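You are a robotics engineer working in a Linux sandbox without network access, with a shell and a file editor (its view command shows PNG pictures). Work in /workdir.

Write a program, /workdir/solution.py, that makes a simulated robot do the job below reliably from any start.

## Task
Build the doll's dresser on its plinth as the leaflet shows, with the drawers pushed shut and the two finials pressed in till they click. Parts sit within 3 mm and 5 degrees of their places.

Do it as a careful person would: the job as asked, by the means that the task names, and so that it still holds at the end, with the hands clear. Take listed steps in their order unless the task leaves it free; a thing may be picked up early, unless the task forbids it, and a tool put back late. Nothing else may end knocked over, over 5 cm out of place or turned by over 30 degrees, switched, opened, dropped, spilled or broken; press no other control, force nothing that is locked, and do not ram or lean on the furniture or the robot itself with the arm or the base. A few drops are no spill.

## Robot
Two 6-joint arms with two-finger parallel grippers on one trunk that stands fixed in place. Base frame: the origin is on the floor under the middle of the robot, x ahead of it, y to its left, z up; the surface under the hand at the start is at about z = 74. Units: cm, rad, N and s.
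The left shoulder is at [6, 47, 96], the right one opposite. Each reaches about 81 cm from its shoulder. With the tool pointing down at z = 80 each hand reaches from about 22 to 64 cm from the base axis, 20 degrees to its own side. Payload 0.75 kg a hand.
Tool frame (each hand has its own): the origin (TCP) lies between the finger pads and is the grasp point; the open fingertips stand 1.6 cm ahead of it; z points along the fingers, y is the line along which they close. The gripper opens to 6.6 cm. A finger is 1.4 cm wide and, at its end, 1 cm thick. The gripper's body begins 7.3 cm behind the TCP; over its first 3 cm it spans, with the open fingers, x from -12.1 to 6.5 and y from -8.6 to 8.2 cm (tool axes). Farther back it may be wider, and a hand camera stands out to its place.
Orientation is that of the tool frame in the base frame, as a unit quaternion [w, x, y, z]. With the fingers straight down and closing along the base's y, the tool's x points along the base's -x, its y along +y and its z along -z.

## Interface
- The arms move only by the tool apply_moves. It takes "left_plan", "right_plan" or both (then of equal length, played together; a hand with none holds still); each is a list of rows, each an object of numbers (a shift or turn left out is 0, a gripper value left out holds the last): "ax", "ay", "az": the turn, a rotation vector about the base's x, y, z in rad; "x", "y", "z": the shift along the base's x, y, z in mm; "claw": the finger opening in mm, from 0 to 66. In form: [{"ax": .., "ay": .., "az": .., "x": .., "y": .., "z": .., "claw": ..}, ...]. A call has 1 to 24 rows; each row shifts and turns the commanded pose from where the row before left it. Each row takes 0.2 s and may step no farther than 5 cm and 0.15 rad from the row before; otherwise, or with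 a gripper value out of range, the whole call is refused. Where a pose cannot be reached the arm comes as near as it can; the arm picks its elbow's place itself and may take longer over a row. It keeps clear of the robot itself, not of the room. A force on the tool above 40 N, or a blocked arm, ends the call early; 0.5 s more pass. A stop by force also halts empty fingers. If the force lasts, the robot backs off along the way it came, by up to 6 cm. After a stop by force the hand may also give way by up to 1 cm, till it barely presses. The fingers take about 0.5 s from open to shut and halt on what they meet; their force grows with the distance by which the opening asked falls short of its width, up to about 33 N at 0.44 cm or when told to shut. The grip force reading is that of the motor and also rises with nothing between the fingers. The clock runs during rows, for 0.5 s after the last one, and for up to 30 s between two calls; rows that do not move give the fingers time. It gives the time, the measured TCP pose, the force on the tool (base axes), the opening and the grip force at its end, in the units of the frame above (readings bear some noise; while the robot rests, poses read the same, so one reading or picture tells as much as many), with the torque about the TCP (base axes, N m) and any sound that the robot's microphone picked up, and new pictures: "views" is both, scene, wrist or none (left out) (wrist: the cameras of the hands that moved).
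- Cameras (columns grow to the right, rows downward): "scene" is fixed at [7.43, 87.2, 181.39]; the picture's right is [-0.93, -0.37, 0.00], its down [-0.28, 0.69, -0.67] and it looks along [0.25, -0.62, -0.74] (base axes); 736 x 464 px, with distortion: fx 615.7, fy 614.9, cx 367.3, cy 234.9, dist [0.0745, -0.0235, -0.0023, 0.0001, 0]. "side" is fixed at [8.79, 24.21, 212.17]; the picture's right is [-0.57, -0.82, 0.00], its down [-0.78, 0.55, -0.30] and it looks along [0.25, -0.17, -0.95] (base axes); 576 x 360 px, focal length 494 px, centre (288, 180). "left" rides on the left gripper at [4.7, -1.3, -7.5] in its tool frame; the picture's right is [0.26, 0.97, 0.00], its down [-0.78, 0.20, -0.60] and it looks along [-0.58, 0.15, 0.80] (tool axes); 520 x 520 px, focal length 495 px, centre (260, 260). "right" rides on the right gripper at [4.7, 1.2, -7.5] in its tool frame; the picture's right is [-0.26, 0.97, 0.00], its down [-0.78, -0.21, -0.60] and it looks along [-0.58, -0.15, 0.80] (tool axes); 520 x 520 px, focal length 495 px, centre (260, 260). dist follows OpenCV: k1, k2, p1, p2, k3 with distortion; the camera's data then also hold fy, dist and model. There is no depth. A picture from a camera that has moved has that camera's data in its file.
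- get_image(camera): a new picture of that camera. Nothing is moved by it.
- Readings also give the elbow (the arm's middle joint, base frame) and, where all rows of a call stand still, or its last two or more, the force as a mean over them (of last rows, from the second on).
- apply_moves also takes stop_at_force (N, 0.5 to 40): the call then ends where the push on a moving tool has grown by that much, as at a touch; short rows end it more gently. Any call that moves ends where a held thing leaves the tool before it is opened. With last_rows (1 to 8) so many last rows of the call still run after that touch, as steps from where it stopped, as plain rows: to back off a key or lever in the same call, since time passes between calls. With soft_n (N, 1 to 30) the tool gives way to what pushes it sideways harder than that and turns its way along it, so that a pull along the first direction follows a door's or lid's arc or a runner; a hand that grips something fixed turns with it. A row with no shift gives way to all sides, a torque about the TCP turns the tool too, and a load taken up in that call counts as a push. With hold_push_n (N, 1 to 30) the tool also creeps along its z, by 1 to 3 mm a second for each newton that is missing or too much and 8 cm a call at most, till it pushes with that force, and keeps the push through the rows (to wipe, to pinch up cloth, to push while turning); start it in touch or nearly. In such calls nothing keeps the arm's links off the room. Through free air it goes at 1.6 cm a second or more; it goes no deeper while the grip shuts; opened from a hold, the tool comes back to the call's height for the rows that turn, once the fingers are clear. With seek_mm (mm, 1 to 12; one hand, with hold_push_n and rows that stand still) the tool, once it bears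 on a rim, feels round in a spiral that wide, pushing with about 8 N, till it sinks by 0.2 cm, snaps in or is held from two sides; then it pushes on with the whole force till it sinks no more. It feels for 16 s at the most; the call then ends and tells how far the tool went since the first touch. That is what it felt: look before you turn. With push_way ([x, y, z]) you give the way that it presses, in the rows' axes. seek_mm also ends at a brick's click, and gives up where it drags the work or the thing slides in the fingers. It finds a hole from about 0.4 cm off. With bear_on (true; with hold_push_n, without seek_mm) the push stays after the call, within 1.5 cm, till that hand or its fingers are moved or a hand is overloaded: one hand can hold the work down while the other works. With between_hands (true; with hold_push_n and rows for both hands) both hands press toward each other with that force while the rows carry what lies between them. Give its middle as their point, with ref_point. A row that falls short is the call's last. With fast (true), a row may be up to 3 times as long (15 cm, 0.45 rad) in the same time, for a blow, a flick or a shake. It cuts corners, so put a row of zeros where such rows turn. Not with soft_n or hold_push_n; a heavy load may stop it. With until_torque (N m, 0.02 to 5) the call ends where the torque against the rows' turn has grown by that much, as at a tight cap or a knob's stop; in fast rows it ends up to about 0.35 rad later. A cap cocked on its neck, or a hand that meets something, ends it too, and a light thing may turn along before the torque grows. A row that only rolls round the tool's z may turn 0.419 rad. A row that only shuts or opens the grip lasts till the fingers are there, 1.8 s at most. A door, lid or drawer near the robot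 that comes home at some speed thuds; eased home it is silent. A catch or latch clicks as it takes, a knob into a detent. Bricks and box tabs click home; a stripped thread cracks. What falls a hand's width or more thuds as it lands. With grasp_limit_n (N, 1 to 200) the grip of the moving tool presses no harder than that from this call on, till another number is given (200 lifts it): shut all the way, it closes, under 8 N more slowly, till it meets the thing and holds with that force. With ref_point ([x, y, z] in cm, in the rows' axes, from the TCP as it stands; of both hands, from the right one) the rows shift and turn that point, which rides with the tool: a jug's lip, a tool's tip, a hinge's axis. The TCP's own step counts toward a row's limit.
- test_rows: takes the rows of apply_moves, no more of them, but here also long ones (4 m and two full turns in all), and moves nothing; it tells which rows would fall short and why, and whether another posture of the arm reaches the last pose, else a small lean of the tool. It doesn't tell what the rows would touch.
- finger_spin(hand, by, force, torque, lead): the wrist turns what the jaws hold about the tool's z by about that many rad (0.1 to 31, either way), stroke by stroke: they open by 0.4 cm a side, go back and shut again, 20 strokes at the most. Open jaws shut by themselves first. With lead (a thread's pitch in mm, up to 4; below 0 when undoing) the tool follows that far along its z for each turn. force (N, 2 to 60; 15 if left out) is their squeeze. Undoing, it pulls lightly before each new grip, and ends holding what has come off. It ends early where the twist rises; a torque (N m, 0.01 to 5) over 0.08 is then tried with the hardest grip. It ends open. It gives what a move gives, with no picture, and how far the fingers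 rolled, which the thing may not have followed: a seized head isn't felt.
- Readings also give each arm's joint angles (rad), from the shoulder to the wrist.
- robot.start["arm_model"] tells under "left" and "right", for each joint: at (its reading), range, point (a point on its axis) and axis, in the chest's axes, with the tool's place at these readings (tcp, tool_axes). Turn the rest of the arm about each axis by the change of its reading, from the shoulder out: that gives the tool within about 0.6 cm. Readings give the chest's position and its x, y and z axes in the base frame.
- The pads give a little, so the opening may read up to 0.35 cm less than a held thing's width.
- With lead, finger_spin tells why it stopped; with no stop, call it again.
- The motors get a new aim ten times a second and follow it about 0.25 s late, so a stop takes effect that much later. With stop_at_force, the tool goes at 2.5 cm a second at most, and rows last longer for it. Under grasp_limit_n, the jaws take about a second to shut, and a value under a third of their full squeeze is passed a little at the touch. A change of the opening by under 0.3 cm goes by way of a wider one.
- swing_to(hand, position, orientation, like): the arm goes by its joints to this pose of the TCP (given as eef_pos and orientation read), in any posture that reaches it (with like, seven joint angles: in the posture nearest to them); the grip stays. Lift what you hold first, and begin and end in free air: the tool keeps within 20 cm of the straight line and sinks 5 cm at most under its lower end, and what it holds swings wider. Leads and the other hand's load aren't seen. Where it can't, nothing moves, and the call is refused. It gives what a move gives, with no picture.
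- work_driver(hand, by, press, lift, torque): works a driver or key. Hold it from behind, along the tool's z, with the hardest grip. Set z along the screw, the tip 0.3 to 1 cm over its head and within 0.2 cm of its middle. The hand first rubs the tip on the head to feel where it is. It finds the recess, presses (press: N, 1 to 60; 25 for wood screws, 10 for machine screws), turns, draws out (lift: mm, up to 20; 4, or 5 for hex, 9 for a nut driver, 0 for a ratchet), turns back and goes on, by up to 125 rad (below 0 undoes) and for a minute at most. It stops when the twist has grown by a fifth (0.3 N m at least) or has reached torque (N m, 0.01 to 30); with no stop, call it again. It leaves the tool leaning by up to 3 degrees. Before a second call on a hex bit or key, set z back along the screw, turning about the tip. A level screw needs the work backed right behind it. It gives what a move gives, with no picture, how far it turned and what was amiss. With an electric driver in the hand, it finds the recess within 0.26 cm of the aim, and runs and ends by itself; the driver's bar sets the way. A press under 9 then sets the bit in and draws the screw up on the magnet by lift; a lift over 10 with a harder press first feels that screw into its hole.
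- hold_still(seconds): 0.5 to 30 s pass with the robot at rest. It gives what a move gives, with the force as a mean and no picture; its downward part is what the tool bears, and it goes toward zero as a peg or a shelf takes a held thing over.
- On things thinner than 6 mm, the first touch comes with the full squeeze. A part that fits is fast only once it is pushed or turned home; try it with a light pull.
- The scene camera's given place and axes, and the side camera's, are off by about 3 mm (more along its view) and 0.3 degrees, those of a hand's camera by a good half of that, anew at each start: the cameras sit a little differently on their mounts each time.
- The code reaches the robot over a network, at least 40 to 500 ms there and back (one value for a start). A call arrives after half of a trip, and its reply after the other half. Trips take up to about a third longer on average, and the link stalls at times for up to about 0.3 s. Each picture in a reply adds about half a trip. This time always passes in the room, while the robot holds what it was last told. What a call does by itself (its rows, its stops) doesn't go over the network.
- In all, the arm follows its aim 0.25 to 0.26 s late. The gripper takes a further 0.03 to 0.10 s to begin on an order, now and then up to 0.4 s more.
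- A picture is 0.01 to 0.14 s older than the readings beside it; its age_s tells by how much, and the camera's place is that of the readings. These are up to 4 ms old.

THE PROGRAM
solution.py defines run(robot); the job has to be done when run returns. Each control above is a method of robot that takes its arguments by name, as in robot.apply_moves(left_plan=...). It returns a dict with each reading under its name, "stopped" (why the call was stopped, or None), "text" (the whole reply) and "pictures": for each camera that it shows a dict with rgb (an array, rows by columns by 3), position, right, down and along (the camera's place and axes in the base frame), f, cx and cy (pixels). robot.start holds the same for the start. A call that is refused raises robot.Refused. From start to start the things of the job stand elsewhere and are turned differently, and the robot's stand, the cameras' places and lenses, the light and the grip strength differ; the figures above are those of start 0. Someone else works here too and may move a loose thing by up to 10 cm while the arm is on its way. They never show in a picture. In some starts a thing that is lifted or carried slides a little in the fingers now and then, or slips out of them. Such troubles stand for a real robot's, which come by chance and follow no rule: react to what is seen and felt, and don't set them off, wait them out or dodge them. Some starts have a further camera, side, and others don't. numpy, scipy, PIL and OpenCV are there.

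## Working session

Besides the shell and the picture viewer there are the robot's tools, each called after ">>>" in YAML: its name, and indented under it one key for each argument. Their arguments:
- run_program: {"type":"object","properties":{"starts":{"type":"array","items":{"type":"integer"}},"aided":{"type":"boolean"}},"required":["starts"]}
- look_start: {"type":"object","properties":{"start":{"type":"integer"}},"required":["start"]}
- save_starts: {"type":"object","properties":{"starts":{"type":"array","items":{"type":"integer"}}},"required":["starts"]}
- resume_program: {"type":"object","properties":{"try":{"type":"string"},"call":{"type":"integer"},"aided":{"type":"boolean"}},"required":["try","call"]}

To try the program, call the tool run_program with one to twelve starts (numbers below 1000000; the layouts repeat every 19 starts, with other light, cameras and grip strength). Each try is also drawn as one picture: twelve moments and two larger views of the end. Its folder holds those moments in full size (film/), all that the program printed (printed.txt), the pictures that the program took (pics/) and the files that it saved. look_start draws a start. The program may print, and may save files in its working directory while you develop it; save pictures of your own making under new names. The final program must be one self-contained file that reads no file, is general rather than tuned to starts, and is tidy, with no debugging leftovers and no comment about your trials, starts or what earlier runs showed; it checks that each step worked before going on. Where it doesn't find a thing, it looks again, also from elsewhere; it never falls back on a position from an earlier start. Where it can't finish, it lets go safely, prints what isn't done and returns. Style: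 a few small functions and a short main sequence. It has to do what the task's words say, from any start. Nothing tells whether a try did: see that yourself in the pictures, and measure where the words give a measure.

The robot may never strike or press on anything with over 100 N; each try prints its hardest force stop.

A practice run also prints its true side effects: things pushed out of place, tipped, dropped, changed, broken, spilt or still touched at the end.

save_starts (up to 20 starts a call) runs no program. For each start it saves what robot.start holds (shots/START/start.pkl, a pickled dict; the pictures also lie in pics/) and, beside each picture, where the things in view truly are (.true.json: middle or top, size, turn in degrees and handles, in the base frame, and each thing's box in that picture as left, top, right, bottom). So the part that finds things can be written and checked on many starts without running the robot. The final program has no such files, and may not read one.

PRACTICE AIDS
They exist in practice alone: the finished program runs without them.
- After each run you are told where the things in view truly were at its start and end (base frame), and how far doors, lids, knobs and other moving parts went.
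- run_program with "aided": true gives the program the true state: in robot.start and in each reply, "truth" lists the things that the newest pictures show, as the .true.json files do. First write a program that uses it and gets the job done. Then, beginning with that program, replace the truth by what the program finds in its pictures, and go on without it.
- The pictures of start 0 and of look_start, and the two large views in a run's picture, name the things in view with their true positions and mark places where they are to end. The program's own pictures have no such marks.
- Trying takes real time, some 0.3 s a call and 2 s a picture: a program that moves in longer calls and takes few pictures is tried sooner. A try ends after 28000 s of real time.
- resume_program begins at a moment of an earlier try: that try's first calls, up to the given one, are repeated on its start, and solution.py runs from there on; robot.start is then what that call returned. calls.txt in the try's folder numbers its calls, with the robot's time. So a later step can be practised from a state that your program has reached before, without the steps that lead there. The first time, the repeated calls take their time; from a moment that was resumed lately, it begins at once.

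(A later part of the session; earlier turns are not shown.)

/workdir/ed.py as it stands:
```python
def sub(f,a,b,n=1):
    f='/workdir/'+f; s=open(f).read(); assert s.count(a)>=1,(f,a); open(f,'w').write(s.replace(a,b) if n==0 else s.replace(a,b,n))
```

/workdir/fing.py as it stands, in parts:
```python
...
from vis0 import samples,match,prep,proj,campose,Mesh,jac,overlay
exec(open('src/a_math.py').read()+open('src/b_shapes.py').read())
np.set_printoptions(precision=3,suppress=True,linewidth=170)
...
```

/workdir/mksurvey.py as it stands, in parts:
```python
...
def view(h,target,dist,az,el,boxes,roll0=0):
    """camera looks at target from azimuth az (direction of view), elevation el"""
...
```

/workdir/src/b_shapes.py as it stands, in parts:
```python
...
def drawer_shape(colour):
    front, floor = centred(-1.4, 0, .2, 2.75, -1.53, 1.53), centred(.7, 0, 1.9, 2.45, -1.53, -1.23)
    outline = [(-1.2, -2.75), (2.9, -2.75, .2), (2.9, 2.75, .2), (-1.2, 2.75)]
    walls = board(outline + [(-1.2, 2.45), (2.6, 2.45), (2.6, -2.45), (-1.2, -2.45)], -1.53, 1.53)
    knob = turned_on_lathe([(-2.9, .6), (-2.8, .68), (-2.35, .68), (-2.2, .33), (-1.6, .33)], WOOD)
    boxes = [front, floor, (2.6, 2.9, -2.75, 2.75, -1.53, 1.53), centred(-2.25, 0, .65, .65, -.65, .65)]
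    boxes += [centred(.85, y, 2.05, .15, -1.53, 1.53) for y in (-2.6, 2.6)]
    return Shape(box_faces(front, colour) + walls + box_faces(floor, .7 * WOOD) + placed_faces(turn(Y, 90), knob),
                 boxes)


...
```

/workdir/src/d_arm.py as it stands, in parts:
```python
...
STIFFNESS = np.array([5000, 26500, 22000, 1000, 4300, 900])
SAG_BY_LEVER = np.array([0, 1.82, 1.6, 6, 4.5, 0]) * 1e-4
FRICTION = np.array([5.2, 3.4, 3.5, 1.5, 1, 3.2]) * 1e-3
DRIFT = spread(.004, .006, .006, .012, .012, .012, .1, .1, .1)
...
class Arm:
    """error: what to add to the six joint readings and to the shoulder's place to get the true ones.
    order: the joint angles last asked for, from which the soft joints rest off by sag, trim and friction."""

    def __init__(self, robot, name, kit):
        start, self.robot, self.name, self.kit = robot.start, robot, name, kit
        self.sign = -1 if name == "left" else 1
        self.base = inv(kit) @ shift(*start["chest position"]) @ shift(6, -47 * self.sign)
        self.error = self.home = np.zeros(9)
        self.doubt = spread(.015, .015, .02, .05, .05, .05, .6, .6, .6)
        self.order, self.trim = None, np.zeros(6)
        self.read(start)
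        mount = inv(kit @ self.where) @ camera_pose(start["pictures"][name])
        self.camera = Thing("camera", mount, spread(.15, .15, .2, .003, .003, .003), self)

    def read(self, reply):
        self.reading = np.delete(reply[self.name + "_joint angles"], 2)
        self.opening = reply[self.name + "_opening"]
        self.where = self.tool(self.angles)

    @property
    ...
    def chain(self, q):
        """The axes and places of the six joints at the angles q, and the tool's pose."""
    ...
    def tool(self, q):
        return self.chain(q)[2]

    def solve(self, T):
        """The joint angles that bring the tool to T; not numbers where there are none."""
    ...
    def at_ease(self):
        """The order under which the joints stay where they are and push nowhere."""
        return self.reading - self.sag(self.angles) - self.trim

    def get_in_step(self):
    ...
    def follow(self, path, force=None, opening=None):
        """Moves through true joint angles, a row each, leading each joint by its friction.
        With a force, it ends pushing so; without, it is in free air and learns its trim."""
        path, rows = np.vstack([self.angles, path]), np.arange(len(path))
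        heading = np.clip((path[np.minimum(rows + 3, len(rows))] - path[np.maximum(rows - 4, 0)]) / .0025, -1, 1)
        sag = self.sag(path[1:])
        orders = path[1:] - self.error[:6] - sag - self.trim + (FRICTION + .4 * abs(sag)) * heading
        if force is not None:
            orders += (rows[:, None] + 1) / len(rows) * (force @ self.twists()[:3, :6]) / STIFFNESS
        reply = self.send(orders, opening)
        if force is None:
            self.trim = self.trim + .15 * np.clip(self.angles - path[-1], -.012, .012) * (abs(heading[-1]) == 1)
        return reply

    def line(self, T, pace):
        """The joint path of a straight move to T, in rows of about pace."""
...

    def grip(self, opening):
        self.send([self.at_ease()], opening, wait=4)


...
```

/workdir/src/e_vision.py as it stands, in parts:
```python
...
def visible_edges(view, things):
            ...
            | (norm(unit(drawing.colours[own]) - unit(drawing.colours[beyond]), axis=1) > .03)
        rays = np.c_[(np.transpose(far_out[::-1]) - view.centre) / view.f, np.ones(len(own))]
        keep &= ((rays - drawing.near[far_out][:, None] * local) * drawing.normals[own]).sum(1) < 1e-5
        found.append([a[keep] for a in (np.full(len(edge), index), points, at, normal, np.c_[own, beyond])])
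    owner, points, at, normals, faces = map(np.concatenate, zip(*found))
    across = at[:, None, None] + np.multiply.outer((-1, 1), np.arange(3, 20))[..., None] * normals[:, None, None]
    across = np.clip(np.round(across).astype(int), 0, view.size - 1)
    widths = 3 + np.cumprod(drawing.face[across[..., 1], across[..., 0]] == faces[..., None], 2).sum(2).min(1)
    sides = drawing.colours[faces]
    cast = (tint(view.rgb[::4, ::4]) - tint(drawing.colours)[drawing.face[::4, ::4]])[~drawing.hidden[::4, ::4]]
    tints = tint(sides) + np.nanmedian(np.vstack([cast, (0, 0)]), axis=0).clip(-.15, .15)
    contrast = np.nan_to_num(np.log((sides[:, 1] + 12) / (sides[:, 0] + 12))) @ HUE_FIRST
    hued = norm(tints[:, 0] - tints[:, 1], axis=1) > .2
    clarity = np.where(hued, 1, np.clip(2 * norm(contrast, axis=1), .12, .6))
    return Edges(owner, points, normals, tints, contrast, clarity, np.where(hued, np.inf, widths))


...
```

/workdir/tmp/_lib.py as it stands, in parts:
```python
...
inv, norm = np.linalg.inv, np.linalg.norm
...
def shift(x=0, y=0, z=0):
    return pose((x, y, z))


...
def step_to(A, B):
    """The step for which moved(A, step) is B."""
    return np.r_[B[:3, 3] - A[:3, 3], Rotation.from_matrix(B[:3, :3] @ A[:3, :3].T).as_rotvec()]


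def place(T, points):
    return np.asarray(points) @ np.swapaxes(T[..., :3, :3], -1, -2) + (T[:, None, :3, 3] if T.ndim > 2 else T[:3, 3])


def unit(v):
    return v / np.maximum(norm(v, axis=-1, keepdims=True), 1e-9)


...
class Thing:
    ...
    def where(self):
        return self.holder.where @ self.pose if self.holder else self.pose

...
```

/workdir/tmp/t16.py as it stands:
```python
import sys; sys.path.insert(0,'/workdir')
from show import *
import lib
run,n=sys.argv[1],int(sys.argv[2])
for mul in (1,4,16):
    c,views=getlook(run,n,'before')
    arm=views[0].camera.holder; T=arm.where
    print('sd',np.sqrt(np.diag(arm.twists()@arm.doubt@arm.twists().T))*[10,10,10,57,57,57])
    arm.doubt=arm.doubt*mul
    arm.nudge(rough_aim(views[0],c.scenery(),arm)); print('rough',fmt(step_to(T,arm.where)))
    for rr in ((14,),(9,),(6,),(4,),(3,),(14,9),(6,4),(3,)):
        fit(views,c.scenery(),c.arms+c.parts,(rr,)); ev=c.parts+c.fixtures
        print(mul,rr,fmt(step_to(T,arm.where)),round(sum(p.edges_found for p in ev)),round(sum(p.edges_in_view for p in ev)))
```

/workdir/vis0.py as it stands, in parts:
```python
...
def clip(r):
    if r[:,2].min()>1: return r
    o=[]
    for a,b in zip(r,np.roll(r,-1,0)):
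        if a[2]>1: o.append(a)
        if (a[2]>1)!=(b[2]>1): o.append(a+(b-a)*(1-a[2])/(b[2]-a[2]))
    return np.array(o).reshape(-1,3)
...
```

View /workdir/tmp/a.png

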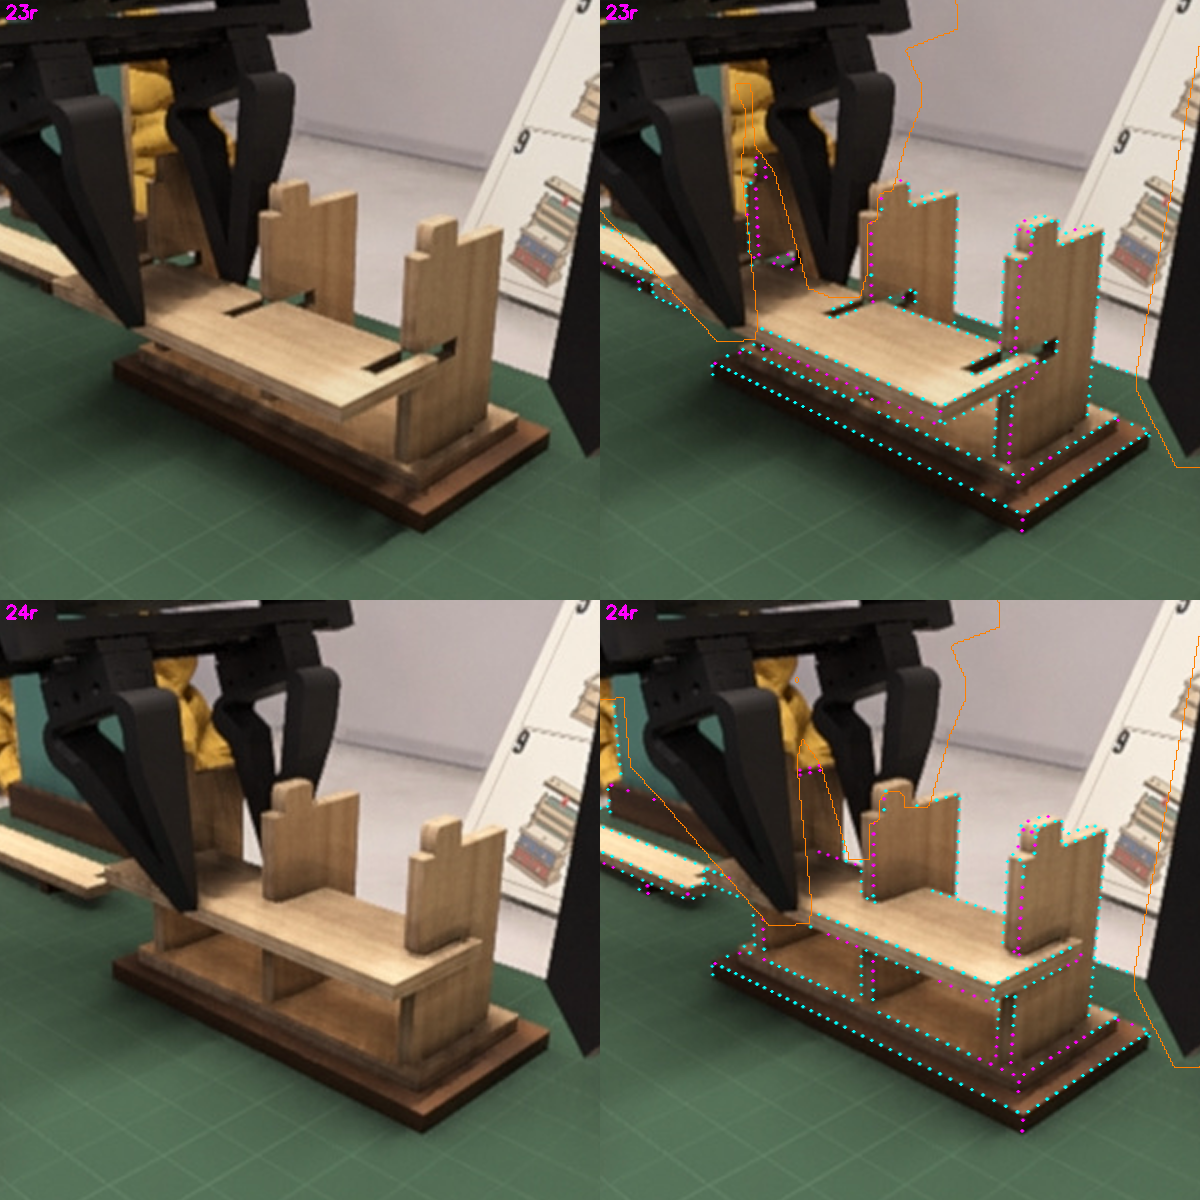

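```bash
cd /workdir && python3 - <<'E'
from ed import sub
f='src/d_arm.py'
sub(f,"SAG_BY_LEVER = np.array([0, 1.82, 1.6, 6, 4.5, 0]) * 1e-4\nFRICTION = np.array([5.2, 3.4, 3.5, 1.5, 1, 3.2]) * 1e-3",
"SAG_BY_LEVER = np.array([0, 1.85, 1.5, 9, 5.5, 0]) * 1e-4\nFRICTION = np.array([5.3, 3.3, 4, 1.3, 1.2, 3.6]) * 1e-3")
sub(f,'''    order: the joint angles last asked for, from which the soft joints rest off by sag, trim and friction."""''',
'''    order: the joint angles last asked for, from which the soft joints rest off by sag, friction and trim.
    trim: what is learnt from the misses, in a lasting part and one for the present posture."""''')
sub(f,"self.order, self.trim = None, np.zeros(6)","self.order, self.trim = None, np.zeros((2, 6))")
sub(f,'''        self.reading = np.delete(reply[self.name + "_joint angles"], 2)
        self.opening = reply[self.name + "_opening"]
        self.where = self.tool(self.angles)
''','''        """Takes in the coarse joint readings, refined by the finer one of the tool's place."""
        coarse = np.delete(reply[self.name + "_joint angles"], 2)
        axes, places, T = self.chain(coarse)
        off = place(inv(self.kit), reply[self.name + "_eef_pos"]) + self.error[6:] - T[:3, 3]
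        self.reading = coarse + np.linalg.pinv(np.cross(axes, T[:3, 3] - places).T) @ off
        self.opening = reply[self.name + "_opening"]
        self.where = self.tool(self.angles)
''')
sub(f,"self.sag(self.angles) - self.trim\n","self.sag(self.angles) - self.trim.sum(0)\n")
sub(f,'''/ .0025, -1, 1)
        sag = self.sag(path[1:])
        orders = path[1:] - self.error[:6] - sag - self.trim + ''','''/ .002, -1, 1)
        sag = self.sag(path[1:])
        self.trim[1] *= np.exp(-norm(path[-1] - path[0]) / .4)
        orders = path[1:] - self.error[:6] - sag - self.trim.sum(0) + ''')
sub(f,'''            self.trim = self.trim + .15 * np.clip(self.angles - path[-1], -.012, .012) * (abs(heading[-1]) == 1)
''','''            miss = np.clip(self.angles - path[-1], -.012, .012)
            self.trim = self.trim + [.1 * miss * (abs(heading[-1]) == 1), .4 * miss]
''')
sub(f,'''    def grip(self''','''    def run_up(self, T, way, within, tries=5):
        """Comes to T along way, and again till the readings show the tool on that line."""
        last_bit = self.solve(np.array([shift(*-way * back) @ T for back in (.45, .25, .1, 0)]))
        for _ in range(tries):
            self.follow(np.vstack([self.line(shift(*-way * .65) @ T, .5), last_bit]))
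            miss = step_to(self.where, T)
            if norm(np.r_[np.cross(miss[:3], way), 4 * miss[3:]]) < within:
                return

    def grip(self''')
f='src/e_vision.py'
sub(f,'''    sides = drawing.colours[faces]
''','''    rays = unit(np.c_[(at - view.centre) / view.f, np.ones(len(at))])
    glancing = (drawing.normals[faces] * rays[:, None]).sum(2, keepdims=True) > -.15
    sides = np.where(glancing, np.nan, drawing.colours[faces])
''')
f='src/b_shapes.py'
sub(f,"[(-2.9, .6), (-2.8, .68), (-2.35, .68), (-2.2, .33), (-1.6, .33)]","[(-2.85, .45), (-2.8, .56), (-2.68, .64), (-2.3, .64), (-2.18, .5), (-2.18, .3), (-1.6, .3)]")
E
sed -i 's/^    knob = turned_on_lathe(\(.*\), WOOD)$/    knob = turned_on_lathe(\1, WOOD)/' src/b_shapes.py
python3 bench.py 010 2 > tmp/b2.txt; cut -c1-170 tmp/b2.txt | grep -v holder;  python3 tmp/t16.py 010_start4 40 | head -10;  python3 tmp/t16.py 010_start0 33 | head -10; python3 tmp/t16.py 010_start2 29 | head -10
```

```text
101 looks 0.44 s each
held   back panel       2 mean [ 0.54 -0.43  0.1 ] sd [0.29 0.08 0.5 ] max [0.83 0.51 0.6 ] ratio [0.86 0.87 0.92] missed 0
held   blue drawer      4 mean [0.23 0.18 0.27] sd [0.11 0.35 0.25] max [0.34 0.64 0.57] ratio [0.75 0.77 0.84] missed 0
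held   cupboard side   23 mean [ 0.08  0.19 -0.06] sd [0.45 0.33 0.36] max [1.13 0.84 0.75] ratio [0.66 0.7  0.79] missed 0
held   drawer shelf    10 mean [-0.13  0.03  0.07] sd [0.32 0.51 0.32] max [0.61 1.1  0.56] ratio [0.85 0.86 0.93] missed 0
held   plate shelf      3 mean [-0.55  0.19  0.34] sd [0.22 0.62 0.55] max [0.83 0.96 0.78] ratio [0.66 0.69 0.8 ] missed 0
held   rack side        3 mean [-0.68  0.2   0.32] sd [0.38 0.44 0.55] max [0.99 0.65 0.73] ratio [0.73 0.73 0.74] missed 0
held   red drawer       3 mean [ 0.6  -0.5  -0.28] sd [0.49 0.69 0.37] max [1.03 1.47 0.7 ] ratio [0.86 0.87 0.89] missed 0
held   worktop          7 mean [-0.19 -0.03  0.42] sd [0.32 0.33 0.39] max [0.94 0.47 0.99] ratio [0.85 0.86 0.97] missed 0
letgo  back panel       1 mean [ 0.68 -1.   -0.49] sd [0. 0. 0.] max [0.68 1.   0.49] ratio [0.98 0.98 0.98] missed 0
letgo  blue drawer      3 mean [-0.12 -0.54  0.59] sd [0.45 0.14 0.17] max [0.52 0.74 0.75] ratio [0.89 0.9  0.93] missed 0
letgo  cupboard side    6 mean [ 0.1   0.03 -0.08] sd [0.31 0.28 0.14] max [0.67 0.41 0.26] ratio [0.71 0.74 0.83] missed 0
letgo  drawer shelf     2 mean [-0.09  0.05 -0.24] sd [0.31 0.04 0.18] max [0.41 0.09 0.43] ratio [0.89 0.9  0.93] missed 0
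letgo  rack side        1 mean [-0.28  0.21  0.32] sd [0. 0. 0.] max [0.28 0.21 0.32] ratio [0.86 0.86 0.86] missed 0
letgo  red drawer       3 mean [-0.44  0.08  0.61] sd [0.14 0.07 0.2 ] max [0.63 0.17 0.85] ratio [0.71 0.74 0.83] missed 0
letgo  worktop          2 mean [-0.03  0.03 -0.08] sd [0.13 0.32 0.04] max [0.17 0.35 0.12] ratio [0.99 0.99 0.99] missed 0
mat    back panel       1 mean [-0.53  0.03  0.01] sd [0. 0. 0.] max [0.53 0.03 0.01] ratio [0.79 0.79 0.79] missed 0
mat    blue drawer     25 mean [-0.01 -0.05  0.28] sd [0.32 0.65 0.09] max [1.01 2.52 0.43] ratio [0.77 0.82 0.92] missed 0
mat    red drawer      60 mean [0.23 0.16 0.31] sd [0.76 0.72 0.09] max [4.92 2.25 0.54] ratio [0.51 0.77 0.88] missed 0
placed back panel      14 mean [-0.16 -0.07  0.78] sd [0.46 0.27 0.26] max [0.78 0.94 1.  ] ratio [0.74 0.75 0.91] missed 0
placed blue drawer      5 mean [-0.44 -0.15  1.14] sd [0.34 0.09 0.1 ] max [0.86 0.32 1.32] ratio [0.76 0.78 0.86] missed 0
placed cupboard side  101 mean [ 0.07 -0.08 -0.03] sd [0.48 0.46 0.19] max [2.47 1.43 1.09] ratio [0.09 0.4  0.8 ] missed 3
placed drawer shelf    36 mean [ 0.32 -0.07  0.  ] sd [0.5  0.44 0.2 ] max [2.06 1.08 0.4 ] ratio [0.45 0.59 0.81] missed 0
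placed rack side        6 mean [-2.06 -0.57 -0.33] sd [3.05 1.2  0.51] max [6.78 2.44 1.09] ratio [0.26 0.28 0.58] missed 2
placed red drawer       8 mean [-0.78 -0.12  1.21] sd [0.28 0.27 0.14] max [1.1  0.45 1.45] ratio [0.76 0.79 0.83] missed 0
placed worktop         24 mean [-0.24 -0.21  0.25] sd [0.55 0.38 0.19] max [1.1  1.18 0.61] ratio [0.63 0.8  0.95] missed 0
('010_start0', 33, 'red drawer', 'mat') [1.2 1.8 0.2] 51/64
('010_start4', 31, 'blue drawer', 'mat') [-0.1 -2.5  0.3] 25/26
('010_start4', 35, 'red drawer', 'mat') [ 4.9 -0.7  0.2] 30/58
('010_start7', 29, 'red drawer', 'mat') [0.1 2.2 0.4] 30/32
sd [4.35 3.94 3.7  0.94 0.97 1.08]
rough -0.3 +1.2 +0.0|+0.3 +0.1 +0.0
1 (14,) -0.1 +0.6 -0.4|+0.0 -0.0 +0.3 126 261
1 (9,) -0.3 +0.6 -0.8|+0.2 +0.0 +0.3 225 281
1 (6,) -0.4 +0.5 -0.8|+0.2 +0.0 +0.3 232 279
1 (4,) -0.5 +0.8 -0.8|+0.1 -0.1 +0.3 239 276
1 (3,) -0.4 +0.9 -0.7|+0.1 -0.0 +0.3 236 276
1 (14, 9) -0.3 +0.6 -0.8|+0.2 +0.0 +0.3 226 281
1 (6, 4) -0.5 +0.8 -0.8|+0.1 -0.1 +0.3 239 279
1 (3,) -0.4 +0.9 -0.7|+0.1 -0.0 +0.3 233 276
sd [3.88 3.78 5.32 0.88 1.16 1.04]
rough -0.1 -1.1 +1.7|-0.3 -0.4 -0.4
1 (14,) -0.7 +0.8 -1.2|+0.2 +0.0 -0.2 290 556
1 (9,) -0.6 +0.9 -1.3|+0.1 +0.0 -0.2 317 547
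1 (6,) -0.9 +0.9 -1.1|+0.1 -0.1 -0.2 391 566
1 (4,) -1.0 +0.9 -1.5|+0.1 -0.1 -0.2 439 555
1 (3,) -0.9 +0.8 -1.2|+0.2 -0.1 -0.2 443 564
1 (14, 9) -0.7 +0.9 -1.1|+0.1 +0.0 -0.2 323 561
1 (6, 4) -1.1 +0.8 -1.4|+0.1 -0.1 -0.2 444 557
1 (3,) -1.0 +0.8 -1.2|+0.2 -0.1 -0.2 445 566
sd [4.54 3.87 5.73 1.05 1.19 1.02]
rough +2.4 -2.0 +3.8|-0.7 -0.4 +0.3
1 (14,) +2.3 -1.3 +0.6|-0.1 -0.2 +0.2 373 634
1 (9,) +2.4 -1.3 +0.7|-0.1 -0.2 +0.2 414 609
1 (6,) +2.4 -1.2 +0.8|-0.1 -0.2 +0.2 445 609
1 (4,) +2.3 -1.2 +0.7|-0.1 -0.2 +0.2 503 607
1 (3,) +2.3 -1.2 +0.6|-0.1 -0.3 +0.2 522 615
1 (14, 9) +2.4 -1.3 +0.8|-0.1 -0.2 +0.2 424 623
1 (6, 4) +2.3 -1.2 +0.7|-0.1 -0.3 +0.2 494 600
1 (3,) +2.3 -1.2 +0.7|-0.1 -0.3 +0.2 524 623
```

```bash
cd /workdir && wc -l src/*.py dev/*.py && cat src/a_math.py src/b_shapes.py
```

```text
   63 src/a_math.py
  201 src/b_shapes.py
   85 src/c_things.py
  193 src/d_arm.py
  240 src/e_vision.py
  178 src/f_cell.py
  178 src/g_room.py
  210 src/h_plan.py
  272 src/i_skills.py
   98 src/j_main.py
   24 dev/e1.py
    1 dev/few.py
  178 dev/log.py
   26 dev/x.py
 1947 total
"""Builds the doll's dresser. Units: cm, rad, N. Poses are 4 x 4 matrices in the kit's frame:
origin on the mat under the plinth, x towards the dresser's back, y to the left, z up."""
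import collections
import functools
import itertools

import cv2
import numpy as np
from scipy.linalg import block_diag
from scipy.sparse.csgraph import dijkstra
from scipy.spatial.transform import Rotation

inv, norm = np.linalg.inv, np.linalg.norm
X, Y, Z = np.eye(3)
dice = np.random.default_rng(0)


class Mishap(Exception):
    """A step went otherwise than planned; it is begun again from what the cameras show."""


# ---------------------------------------------------------------- poses

def pose(at=(0, 0, 0), axes=np.eye(3)):
    T = np.zeros(np.broadcast_shapes(np.shape(at)[:-1], np.shape(axes)[:-2]) + (4, 4))
    T[..., :3, :3], T[..., :3, 3], T[..., 3, 3] = axes, at, 1
    return T


def shift(x=0, y=0, z=0):
    return pose((x, y, z))


def rotation(axis, angle):
    cross, angle = np.cross(np.eye(3), axis), np.asarray(angle)[..., None, None]
    return np.eye(3) + np.sin(angle) * cross + (1 - np.cos(angle)) * (cross @ cross)


def turn(axis, degrees):
    return pose(axes=rotation(axis, np.radians(degrees)))


def moved(T, step):
    """T shifted by step[:3] and turned about its own origin by the rotation vector step[3:]."""
    return pose(T[:3, 3] + step[:3], Rotation.from_rotvec(step[3:]).as_matrix() @ T[:3, :3])


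def step_to(A, B):
    """The step for which moved(A, step) is B."""
    return np.r_[B[:3, 3] - A[:3, 3], Rotation.from_matrix(B[:3, :3] @ A[:3, :3].T).as_rotvec()]


def place(T, points):
    return np.asarray(points) @ np.swapaxes(T[..., :3, :3], -1, -2) + (T[:, None, :3, 3] if T.ndim > 2 else T[:3, 3])


def unit(v):
    return v / np.maximum(norm(v, axis=-1, keepdims=True), 1e-9)


def spread(*sigmas):
    return np.diag(np.square(sigmas, dtype=float))



# ---------------------------------------------------------------- shapes

WOOD, WHITE, BROWN, GREEN, TEAL, RED, BLUE, GOLD, BLACK, PALE = np.array([
    (240, 205, 155), (250, 245, 230), (115, 75, 52), (72, 112, 80), (85, 150, 140),
    (175, 56, 48), (66, 100, 180), (235, 180, 30), (40, 38, 40), (215, 205, 200)], float)
POSTS = (-6.2, 0, 6.2)


def rectangle(x, y, half_x, half_y):
    return [(x + a * half_x, y + b * half_y) for a, b in ((-1, -1), (1, -1), (1, 1), (-1, 1))]


def circle(x, y, radius):
    return [(x + radius * np.cos(a), y + radius * np.sin(a)) for a in np.arange(12) * np.pi / 6]


def bevelled(corners):
    """An outline in which each corner given as (x, y, bevel) is cut off."""
    xy = np.array([c[:2] for c in corners], float)
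    outline = []
    for corner, here, before, after in zip(corners, xy, np.roll(xy, 1, 0), np.roll(xy, -1, 0)):
        outline += [here + corner[2] * unit(p - here) for p in (before, after)] if len(corner) > 2 else [here]
    return outline


def ring(outline, z):
    return np.c_[np.array(outline, float), np.full(len(outline), z)]


def band(low, high, colour):
    """The faces between two rings. A face is (its rings, its colour)."""
    return [([np.array([low[i - 1], low[i], high[i], high[i - 1]])], colour) for i in range(len(low))]


def board(corners, z0, z1, colour=WOOD, top=None, bottom=None, holes=()):
    """The faces of an outline raised from z0 to z1. A hole is (outline, upper bevel, lower bevel)."""
    outline = bevelled(corners)
    faces = band(ring(outline, z0), ring(outline, z1), colour)
    upper, lower = [ring(outline, z1)], [ring(outline, z0)[::-1]]
    for hole, above, below in holes:
        hole = np.array(hole)[::-1]
        rings = [ring(hole + wider * np.sign(hole - hole.mean(0)), z)
                 for wider, z in ((below, z0), (0, z0 + below), (0, z1 - above), (above, z1))]
        for low, high, shade in zip(rings, rings[1:], (.8, .55, .8)):
            faces += band(low, high, colour * shade) if high[0, 2] > low[0, 2] else []
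        upper.append(rings[-1])
        lower.append(rings[0][::-1])
    return faces + [(upper, colour if top is None else top), (lower, colour if bottom is None else bottom)]


def turned_on_lathe(profile, colour):
    rings = [ring(circle(0, 0, radius), z) for z, radius in profile]
    faces = [face for low, high in zip(rings, rings[1:]) for face in band(low, high, colour)]
    return faces + [([rings[0][::-1]], colour), ([rings[-1]], colour)]


def placed_faces(T, faces):
    return [([place(T, r) for r in rings], colour) for rings, colour in faces]


def box_faces(box, colour, top=None):
    x0, x1, y0, y1, z0, z1 = box
    return board([(x0, y0), (x1, y0), (x1, y1), (x0, y1)], z0, z1, colour, top)


def centred(x, y, half_x, half_y, z0, z1):
    return x - half_x, x + half_x, y - half_y, y + half_y, z0, z1


def skin(box, spacing):
    """Points all over the surface of a box (x0, x1, y0, y1, z0, z1)."""
    low, high = np.reshape(box, (3, 2)).T
    steps = [np.linspace(a, b, int(np.ceil((b - a) / spacing)) + 1) for a, b in zip(low, high)]
    points = np.array(list(itertools.product(*steps)))
    return points[(np.isclose(points, low) | np.isclose(points, high)).any(1)]


class Shape:
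    """Flat coloured faces for the cameras, and boxes for the planner."""

    def __init__(self, faces, boxes=()):
        self.rings = [rings for rings, _ in faces]
        self.colours = np.array([colour for _, colour in faces])
        self.normals = unit(np.array([np.cross(r[0], np.roll(r[0], -1, 0)).sum(0) for r in self.rings]))
        self.anchors = np.array([r[0][0] for r in self.rings])
        self.starts = np.vstack([r for rings in self.rings for r in rings])
        self.ends = np.vstack([np.roll(r, -1, 0) for rings in self.rings for r in rings])
        self.face_of = np.concatenate([np.full(len(r), i) for i, rings in enumerate(self.rings) for r in rings])
        self.low, self.high = self.starts.min(0), self.starts.max(0)
        self.boxes = np.reshape(boxes, (-1, 3, 2)).astype(float)

    def points(self):
        return np.vstack([skin(box, 1) for box in self.boxes])


def block_shape(colour, *boxes):
    return Shape([face for box in boxes for face in box_faces(box, colour)], boxes)


def notch(at, mouth, half=.33):
    return [(mouth, at + half, .15), (0, at + half), (0, at - half), (mouth, at - half, .15)]


def upright_shape(depth, height, foot, head, notches):
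    """A side: half its depth and height, the spans of its two tenons, the heights of its notches."""
    tip = height + .9
    corners = [(-depth, -height), (foot[0], -height), (foot[0], -tip, .15), (foot[1], -tip, .15),
               (foot[1], -height), (depth, -height), (depth, height), (head[1], height), (head[1], tip, .15),
               (head[0], tip, .15), (head[0], height), (-depth, height)]
    corners += [corner for at in notches for corner in notch(at, -depth, .345)]
    boxes = [centred(0, 0, depth, .3, -height, height), (*foot, -.3, .3, -tip, 0), (*head, -.3, .3, 0, tip)]
    return Shape(placed_faces(turn(X, 90), board(corners, -.3, .3)), boxes)


def shelf_shape(depth, notches):
    corners = [(-depth, -7.1), (depth, -7.1)] + [c for at in notches for c in notch(at, depth)[::-1]]
    return Shape(board(corners + [(depth, 7.1), (-depth, 7.1)], -.3, .3), [centred(0, 0, depth, 7.1, -.3, .3)])


def slab_shape(depth, length, height, top, holes):
    return Shape(board(rectangle(0, 0, depth, length), -height, height, top=top, holes=holes),
                 [centred(0, 0, depth, length, -height, height)])


def drawer_shape(colour):
    front, floor = centred(-1.4, 0, .2, 2.75, -1.53, 1.53), centred(.7, 0, 1.9, 2.45, -1.53, -1.23)
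    outline = [(-1.2, -2.75), (2.9, -2.75, .2), (2.9, 2.75, .2), (-1.2, 2.75)]
    walls = board(outline + [(-1.2, 2.45), (2.6, 2.45), (2.6, -2.45), (-1.2, -2.45)], -1.53, 1.53)
    knob = turned_on_lathe([(-2.85, .45), (-2.8, .56), (-2.68, .64), (-2.3, .64), (-2.18, .5), (-2.18, .3), (-1.6, .3)], WOOD)
    boxes = [front, floor, (2.6, 2.9, -2.75, 2.75, -1.53, 1.53), centred(-2.25, 0, .65, .65, -.65, .65)]
    boxes += [centred(.85, y, 2.05, .15, -1.53, 1.53) for y in (-2.6, 2.6)]
    return Shape(box_faces(front, colour) + walls + box_faces(floor, .7 * WOOD) + placed_faces(turn(Y, 90), knob),
                 boxes)


def panel_shape():
    corners = [(*corner, .15) for corner in rectangle(0, 0, 8.5, 5.5)]
    return Shape(placed_faces(turn(Y, 90), board(corners, -.25, .25, top=TEAL, bottom=TEAL)),
                 [centred(0, 0, .25, 5.5, -8.5, 8.5)])


def finial_shape():
    profile = [(-1.6, .28), (-.7, .28), (-.7, .7), (-.4, .7), (-.3, .45), (0, .7), (.9, .7), (1.3, .45), (1.6, .1)]
    return Shape(turned_on_lathe(profile, GOLD), [centred(0, 0, .65, .65, -.7, 1.5), centred(0, 0, .28, .28, -1.6, 0)])


def mat_shape():
    """The mat with the tray and the holders that are fixed to it."""
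    mat = (-21, 9, -34, 34, -1.8, 0)
    holders = [centred(0, 0, 3.73, 7.92, 0, .78), centred(6.8, 25.5, .87, 6.13, 0, 2.18)]
    holders += [centred(-16.5, y, 1.95, .95, 0, 1.1) for y in (12.5, 17.2, 21.9)]
    holders += [centred(-16.6, y, 1.35, .95, 0, 1.1) for y in (27, 31.5)]
    holders += [centred(x, -30.8, 1, 1, 0, 1.1) for x in (.5, 4.45)]
    holders += [centred(x, y + side, depth, .4, 0, .8) for side in (-3.2, 3.2) for x, y, depth in (
        (-17.5, -18.2, 1.2), (-11, -18.2, 1.85), (-3.5, -18.2, 2.25), (5.2, -18.2, 2.9), (.9, 21.5, 1.2))]
    return Shape(box_faces(mat, .7 * WOOD, GREEN) + [f for box in holders for f in box_faces(box, BROWN)],
                 [mat] + holders)


def finger_ring(z):
    """The corners of a finger's section at z in the tool's frame; y counts from where it touches a held thing."""
    x0, x1, y0, y1 = [np.interp(z, (-7.3, -4.8, -3.6, 1.64), column) for column in (
        (-2.3, -3, -2.05, -.16), (1.9, 2.6, 1.82, .835), (.55, .55, .52, 0), (2.9, 2.9, 2.68, .207))]
    return ring([(x0, y0), (x1, y0), (x1, y1), (x0, y1)], z)


def finger_shape(side, *heights):
    rings = [(finger_ring(z) * (1, side, 1))[::side] for z in heights]
    faces = [face for low, high in zip(rings, rings[1:]) for face in band(low, high, BLACK)]
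    return Shape(faces + [([rings[-1]], BLACK)])


GROOVE = rectangle(2.235, 0, .28, 5.53)
SHAPES = {
    "mat": mat_shape(),
    "plinth": slab_shape(2.9, 7.1, .7, WOOD, [(rectangle(-.5, y, 1.32, .32), .11, 0) for y in POSTS]
                         + [(GROOVE, .11, 0)]),
    "cupboard side": upright_shape(2.25, 3.5, (-1.45, 1.15), (-1.75, -.35), [.025]),
    "drawer shelf": shelf_shape(2.25, POSTS),
    "worktop": slab_shape(2.9, 7.3, .5, WHITE, [(rectangle(-1.4, y, .72, .32), 0, .11) for y in POSTS]
                          + [(rectangle(.8, y, .72, .32), .11, 0) for y in POSTS[::2]] + [(GROOVE, .11, 0)]),
    "back panel": panel_shape(),
    "red drawer": drawer_shape(RED),
    "blue drawer": drawer_shape(BLUE),
    "rack side": upright_shape(1.2, 4, (-.7, .7), (-.5, .5), [1.55, -1.25]),
    "plate shelf": shelf_shape(1.2, POSTS[::2]),
    "cornice": slab_shape(1.85, 7.3, .5, WHITE, [(rectangle(0, y, .52, .32), 0, .11) for y in POSTS[::2]]
                          + [(circle(0, y, .32), 0, 0) for y in (-4, 4)]),
    "finial": finial_shape(),
    "table": block_shape(PALE, (-24, 40, -55, 55, -8, -1.8)),
    "leaflet": block_shape(PALE, (0, 30, -37, 17, 0, 40)),
    "platform": block_shape(BLACK, (-30, 19, -65, 65, 60, 83.5)),
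    "hand": block_shape(BLACK, (-3.1, 3, -7.8, 7.8, -9.8, -7.3), (-11.7, 2, -3, 3, -13.5, -9.1),
                        (-3.5, 3.5, -3.5, 3.5, -23, -13), (4.5, 6.1, -2.2, 2.2, -9, -7.7)),
    **{("fingertip", side): finger_shape(side, -1.5, 1.64) for side in (-1, 1)},
    **{("finger", side): finger_shape(side, -7.3, -4.8, -3.6, -1.5) for side in (-1, 1)},
}
```

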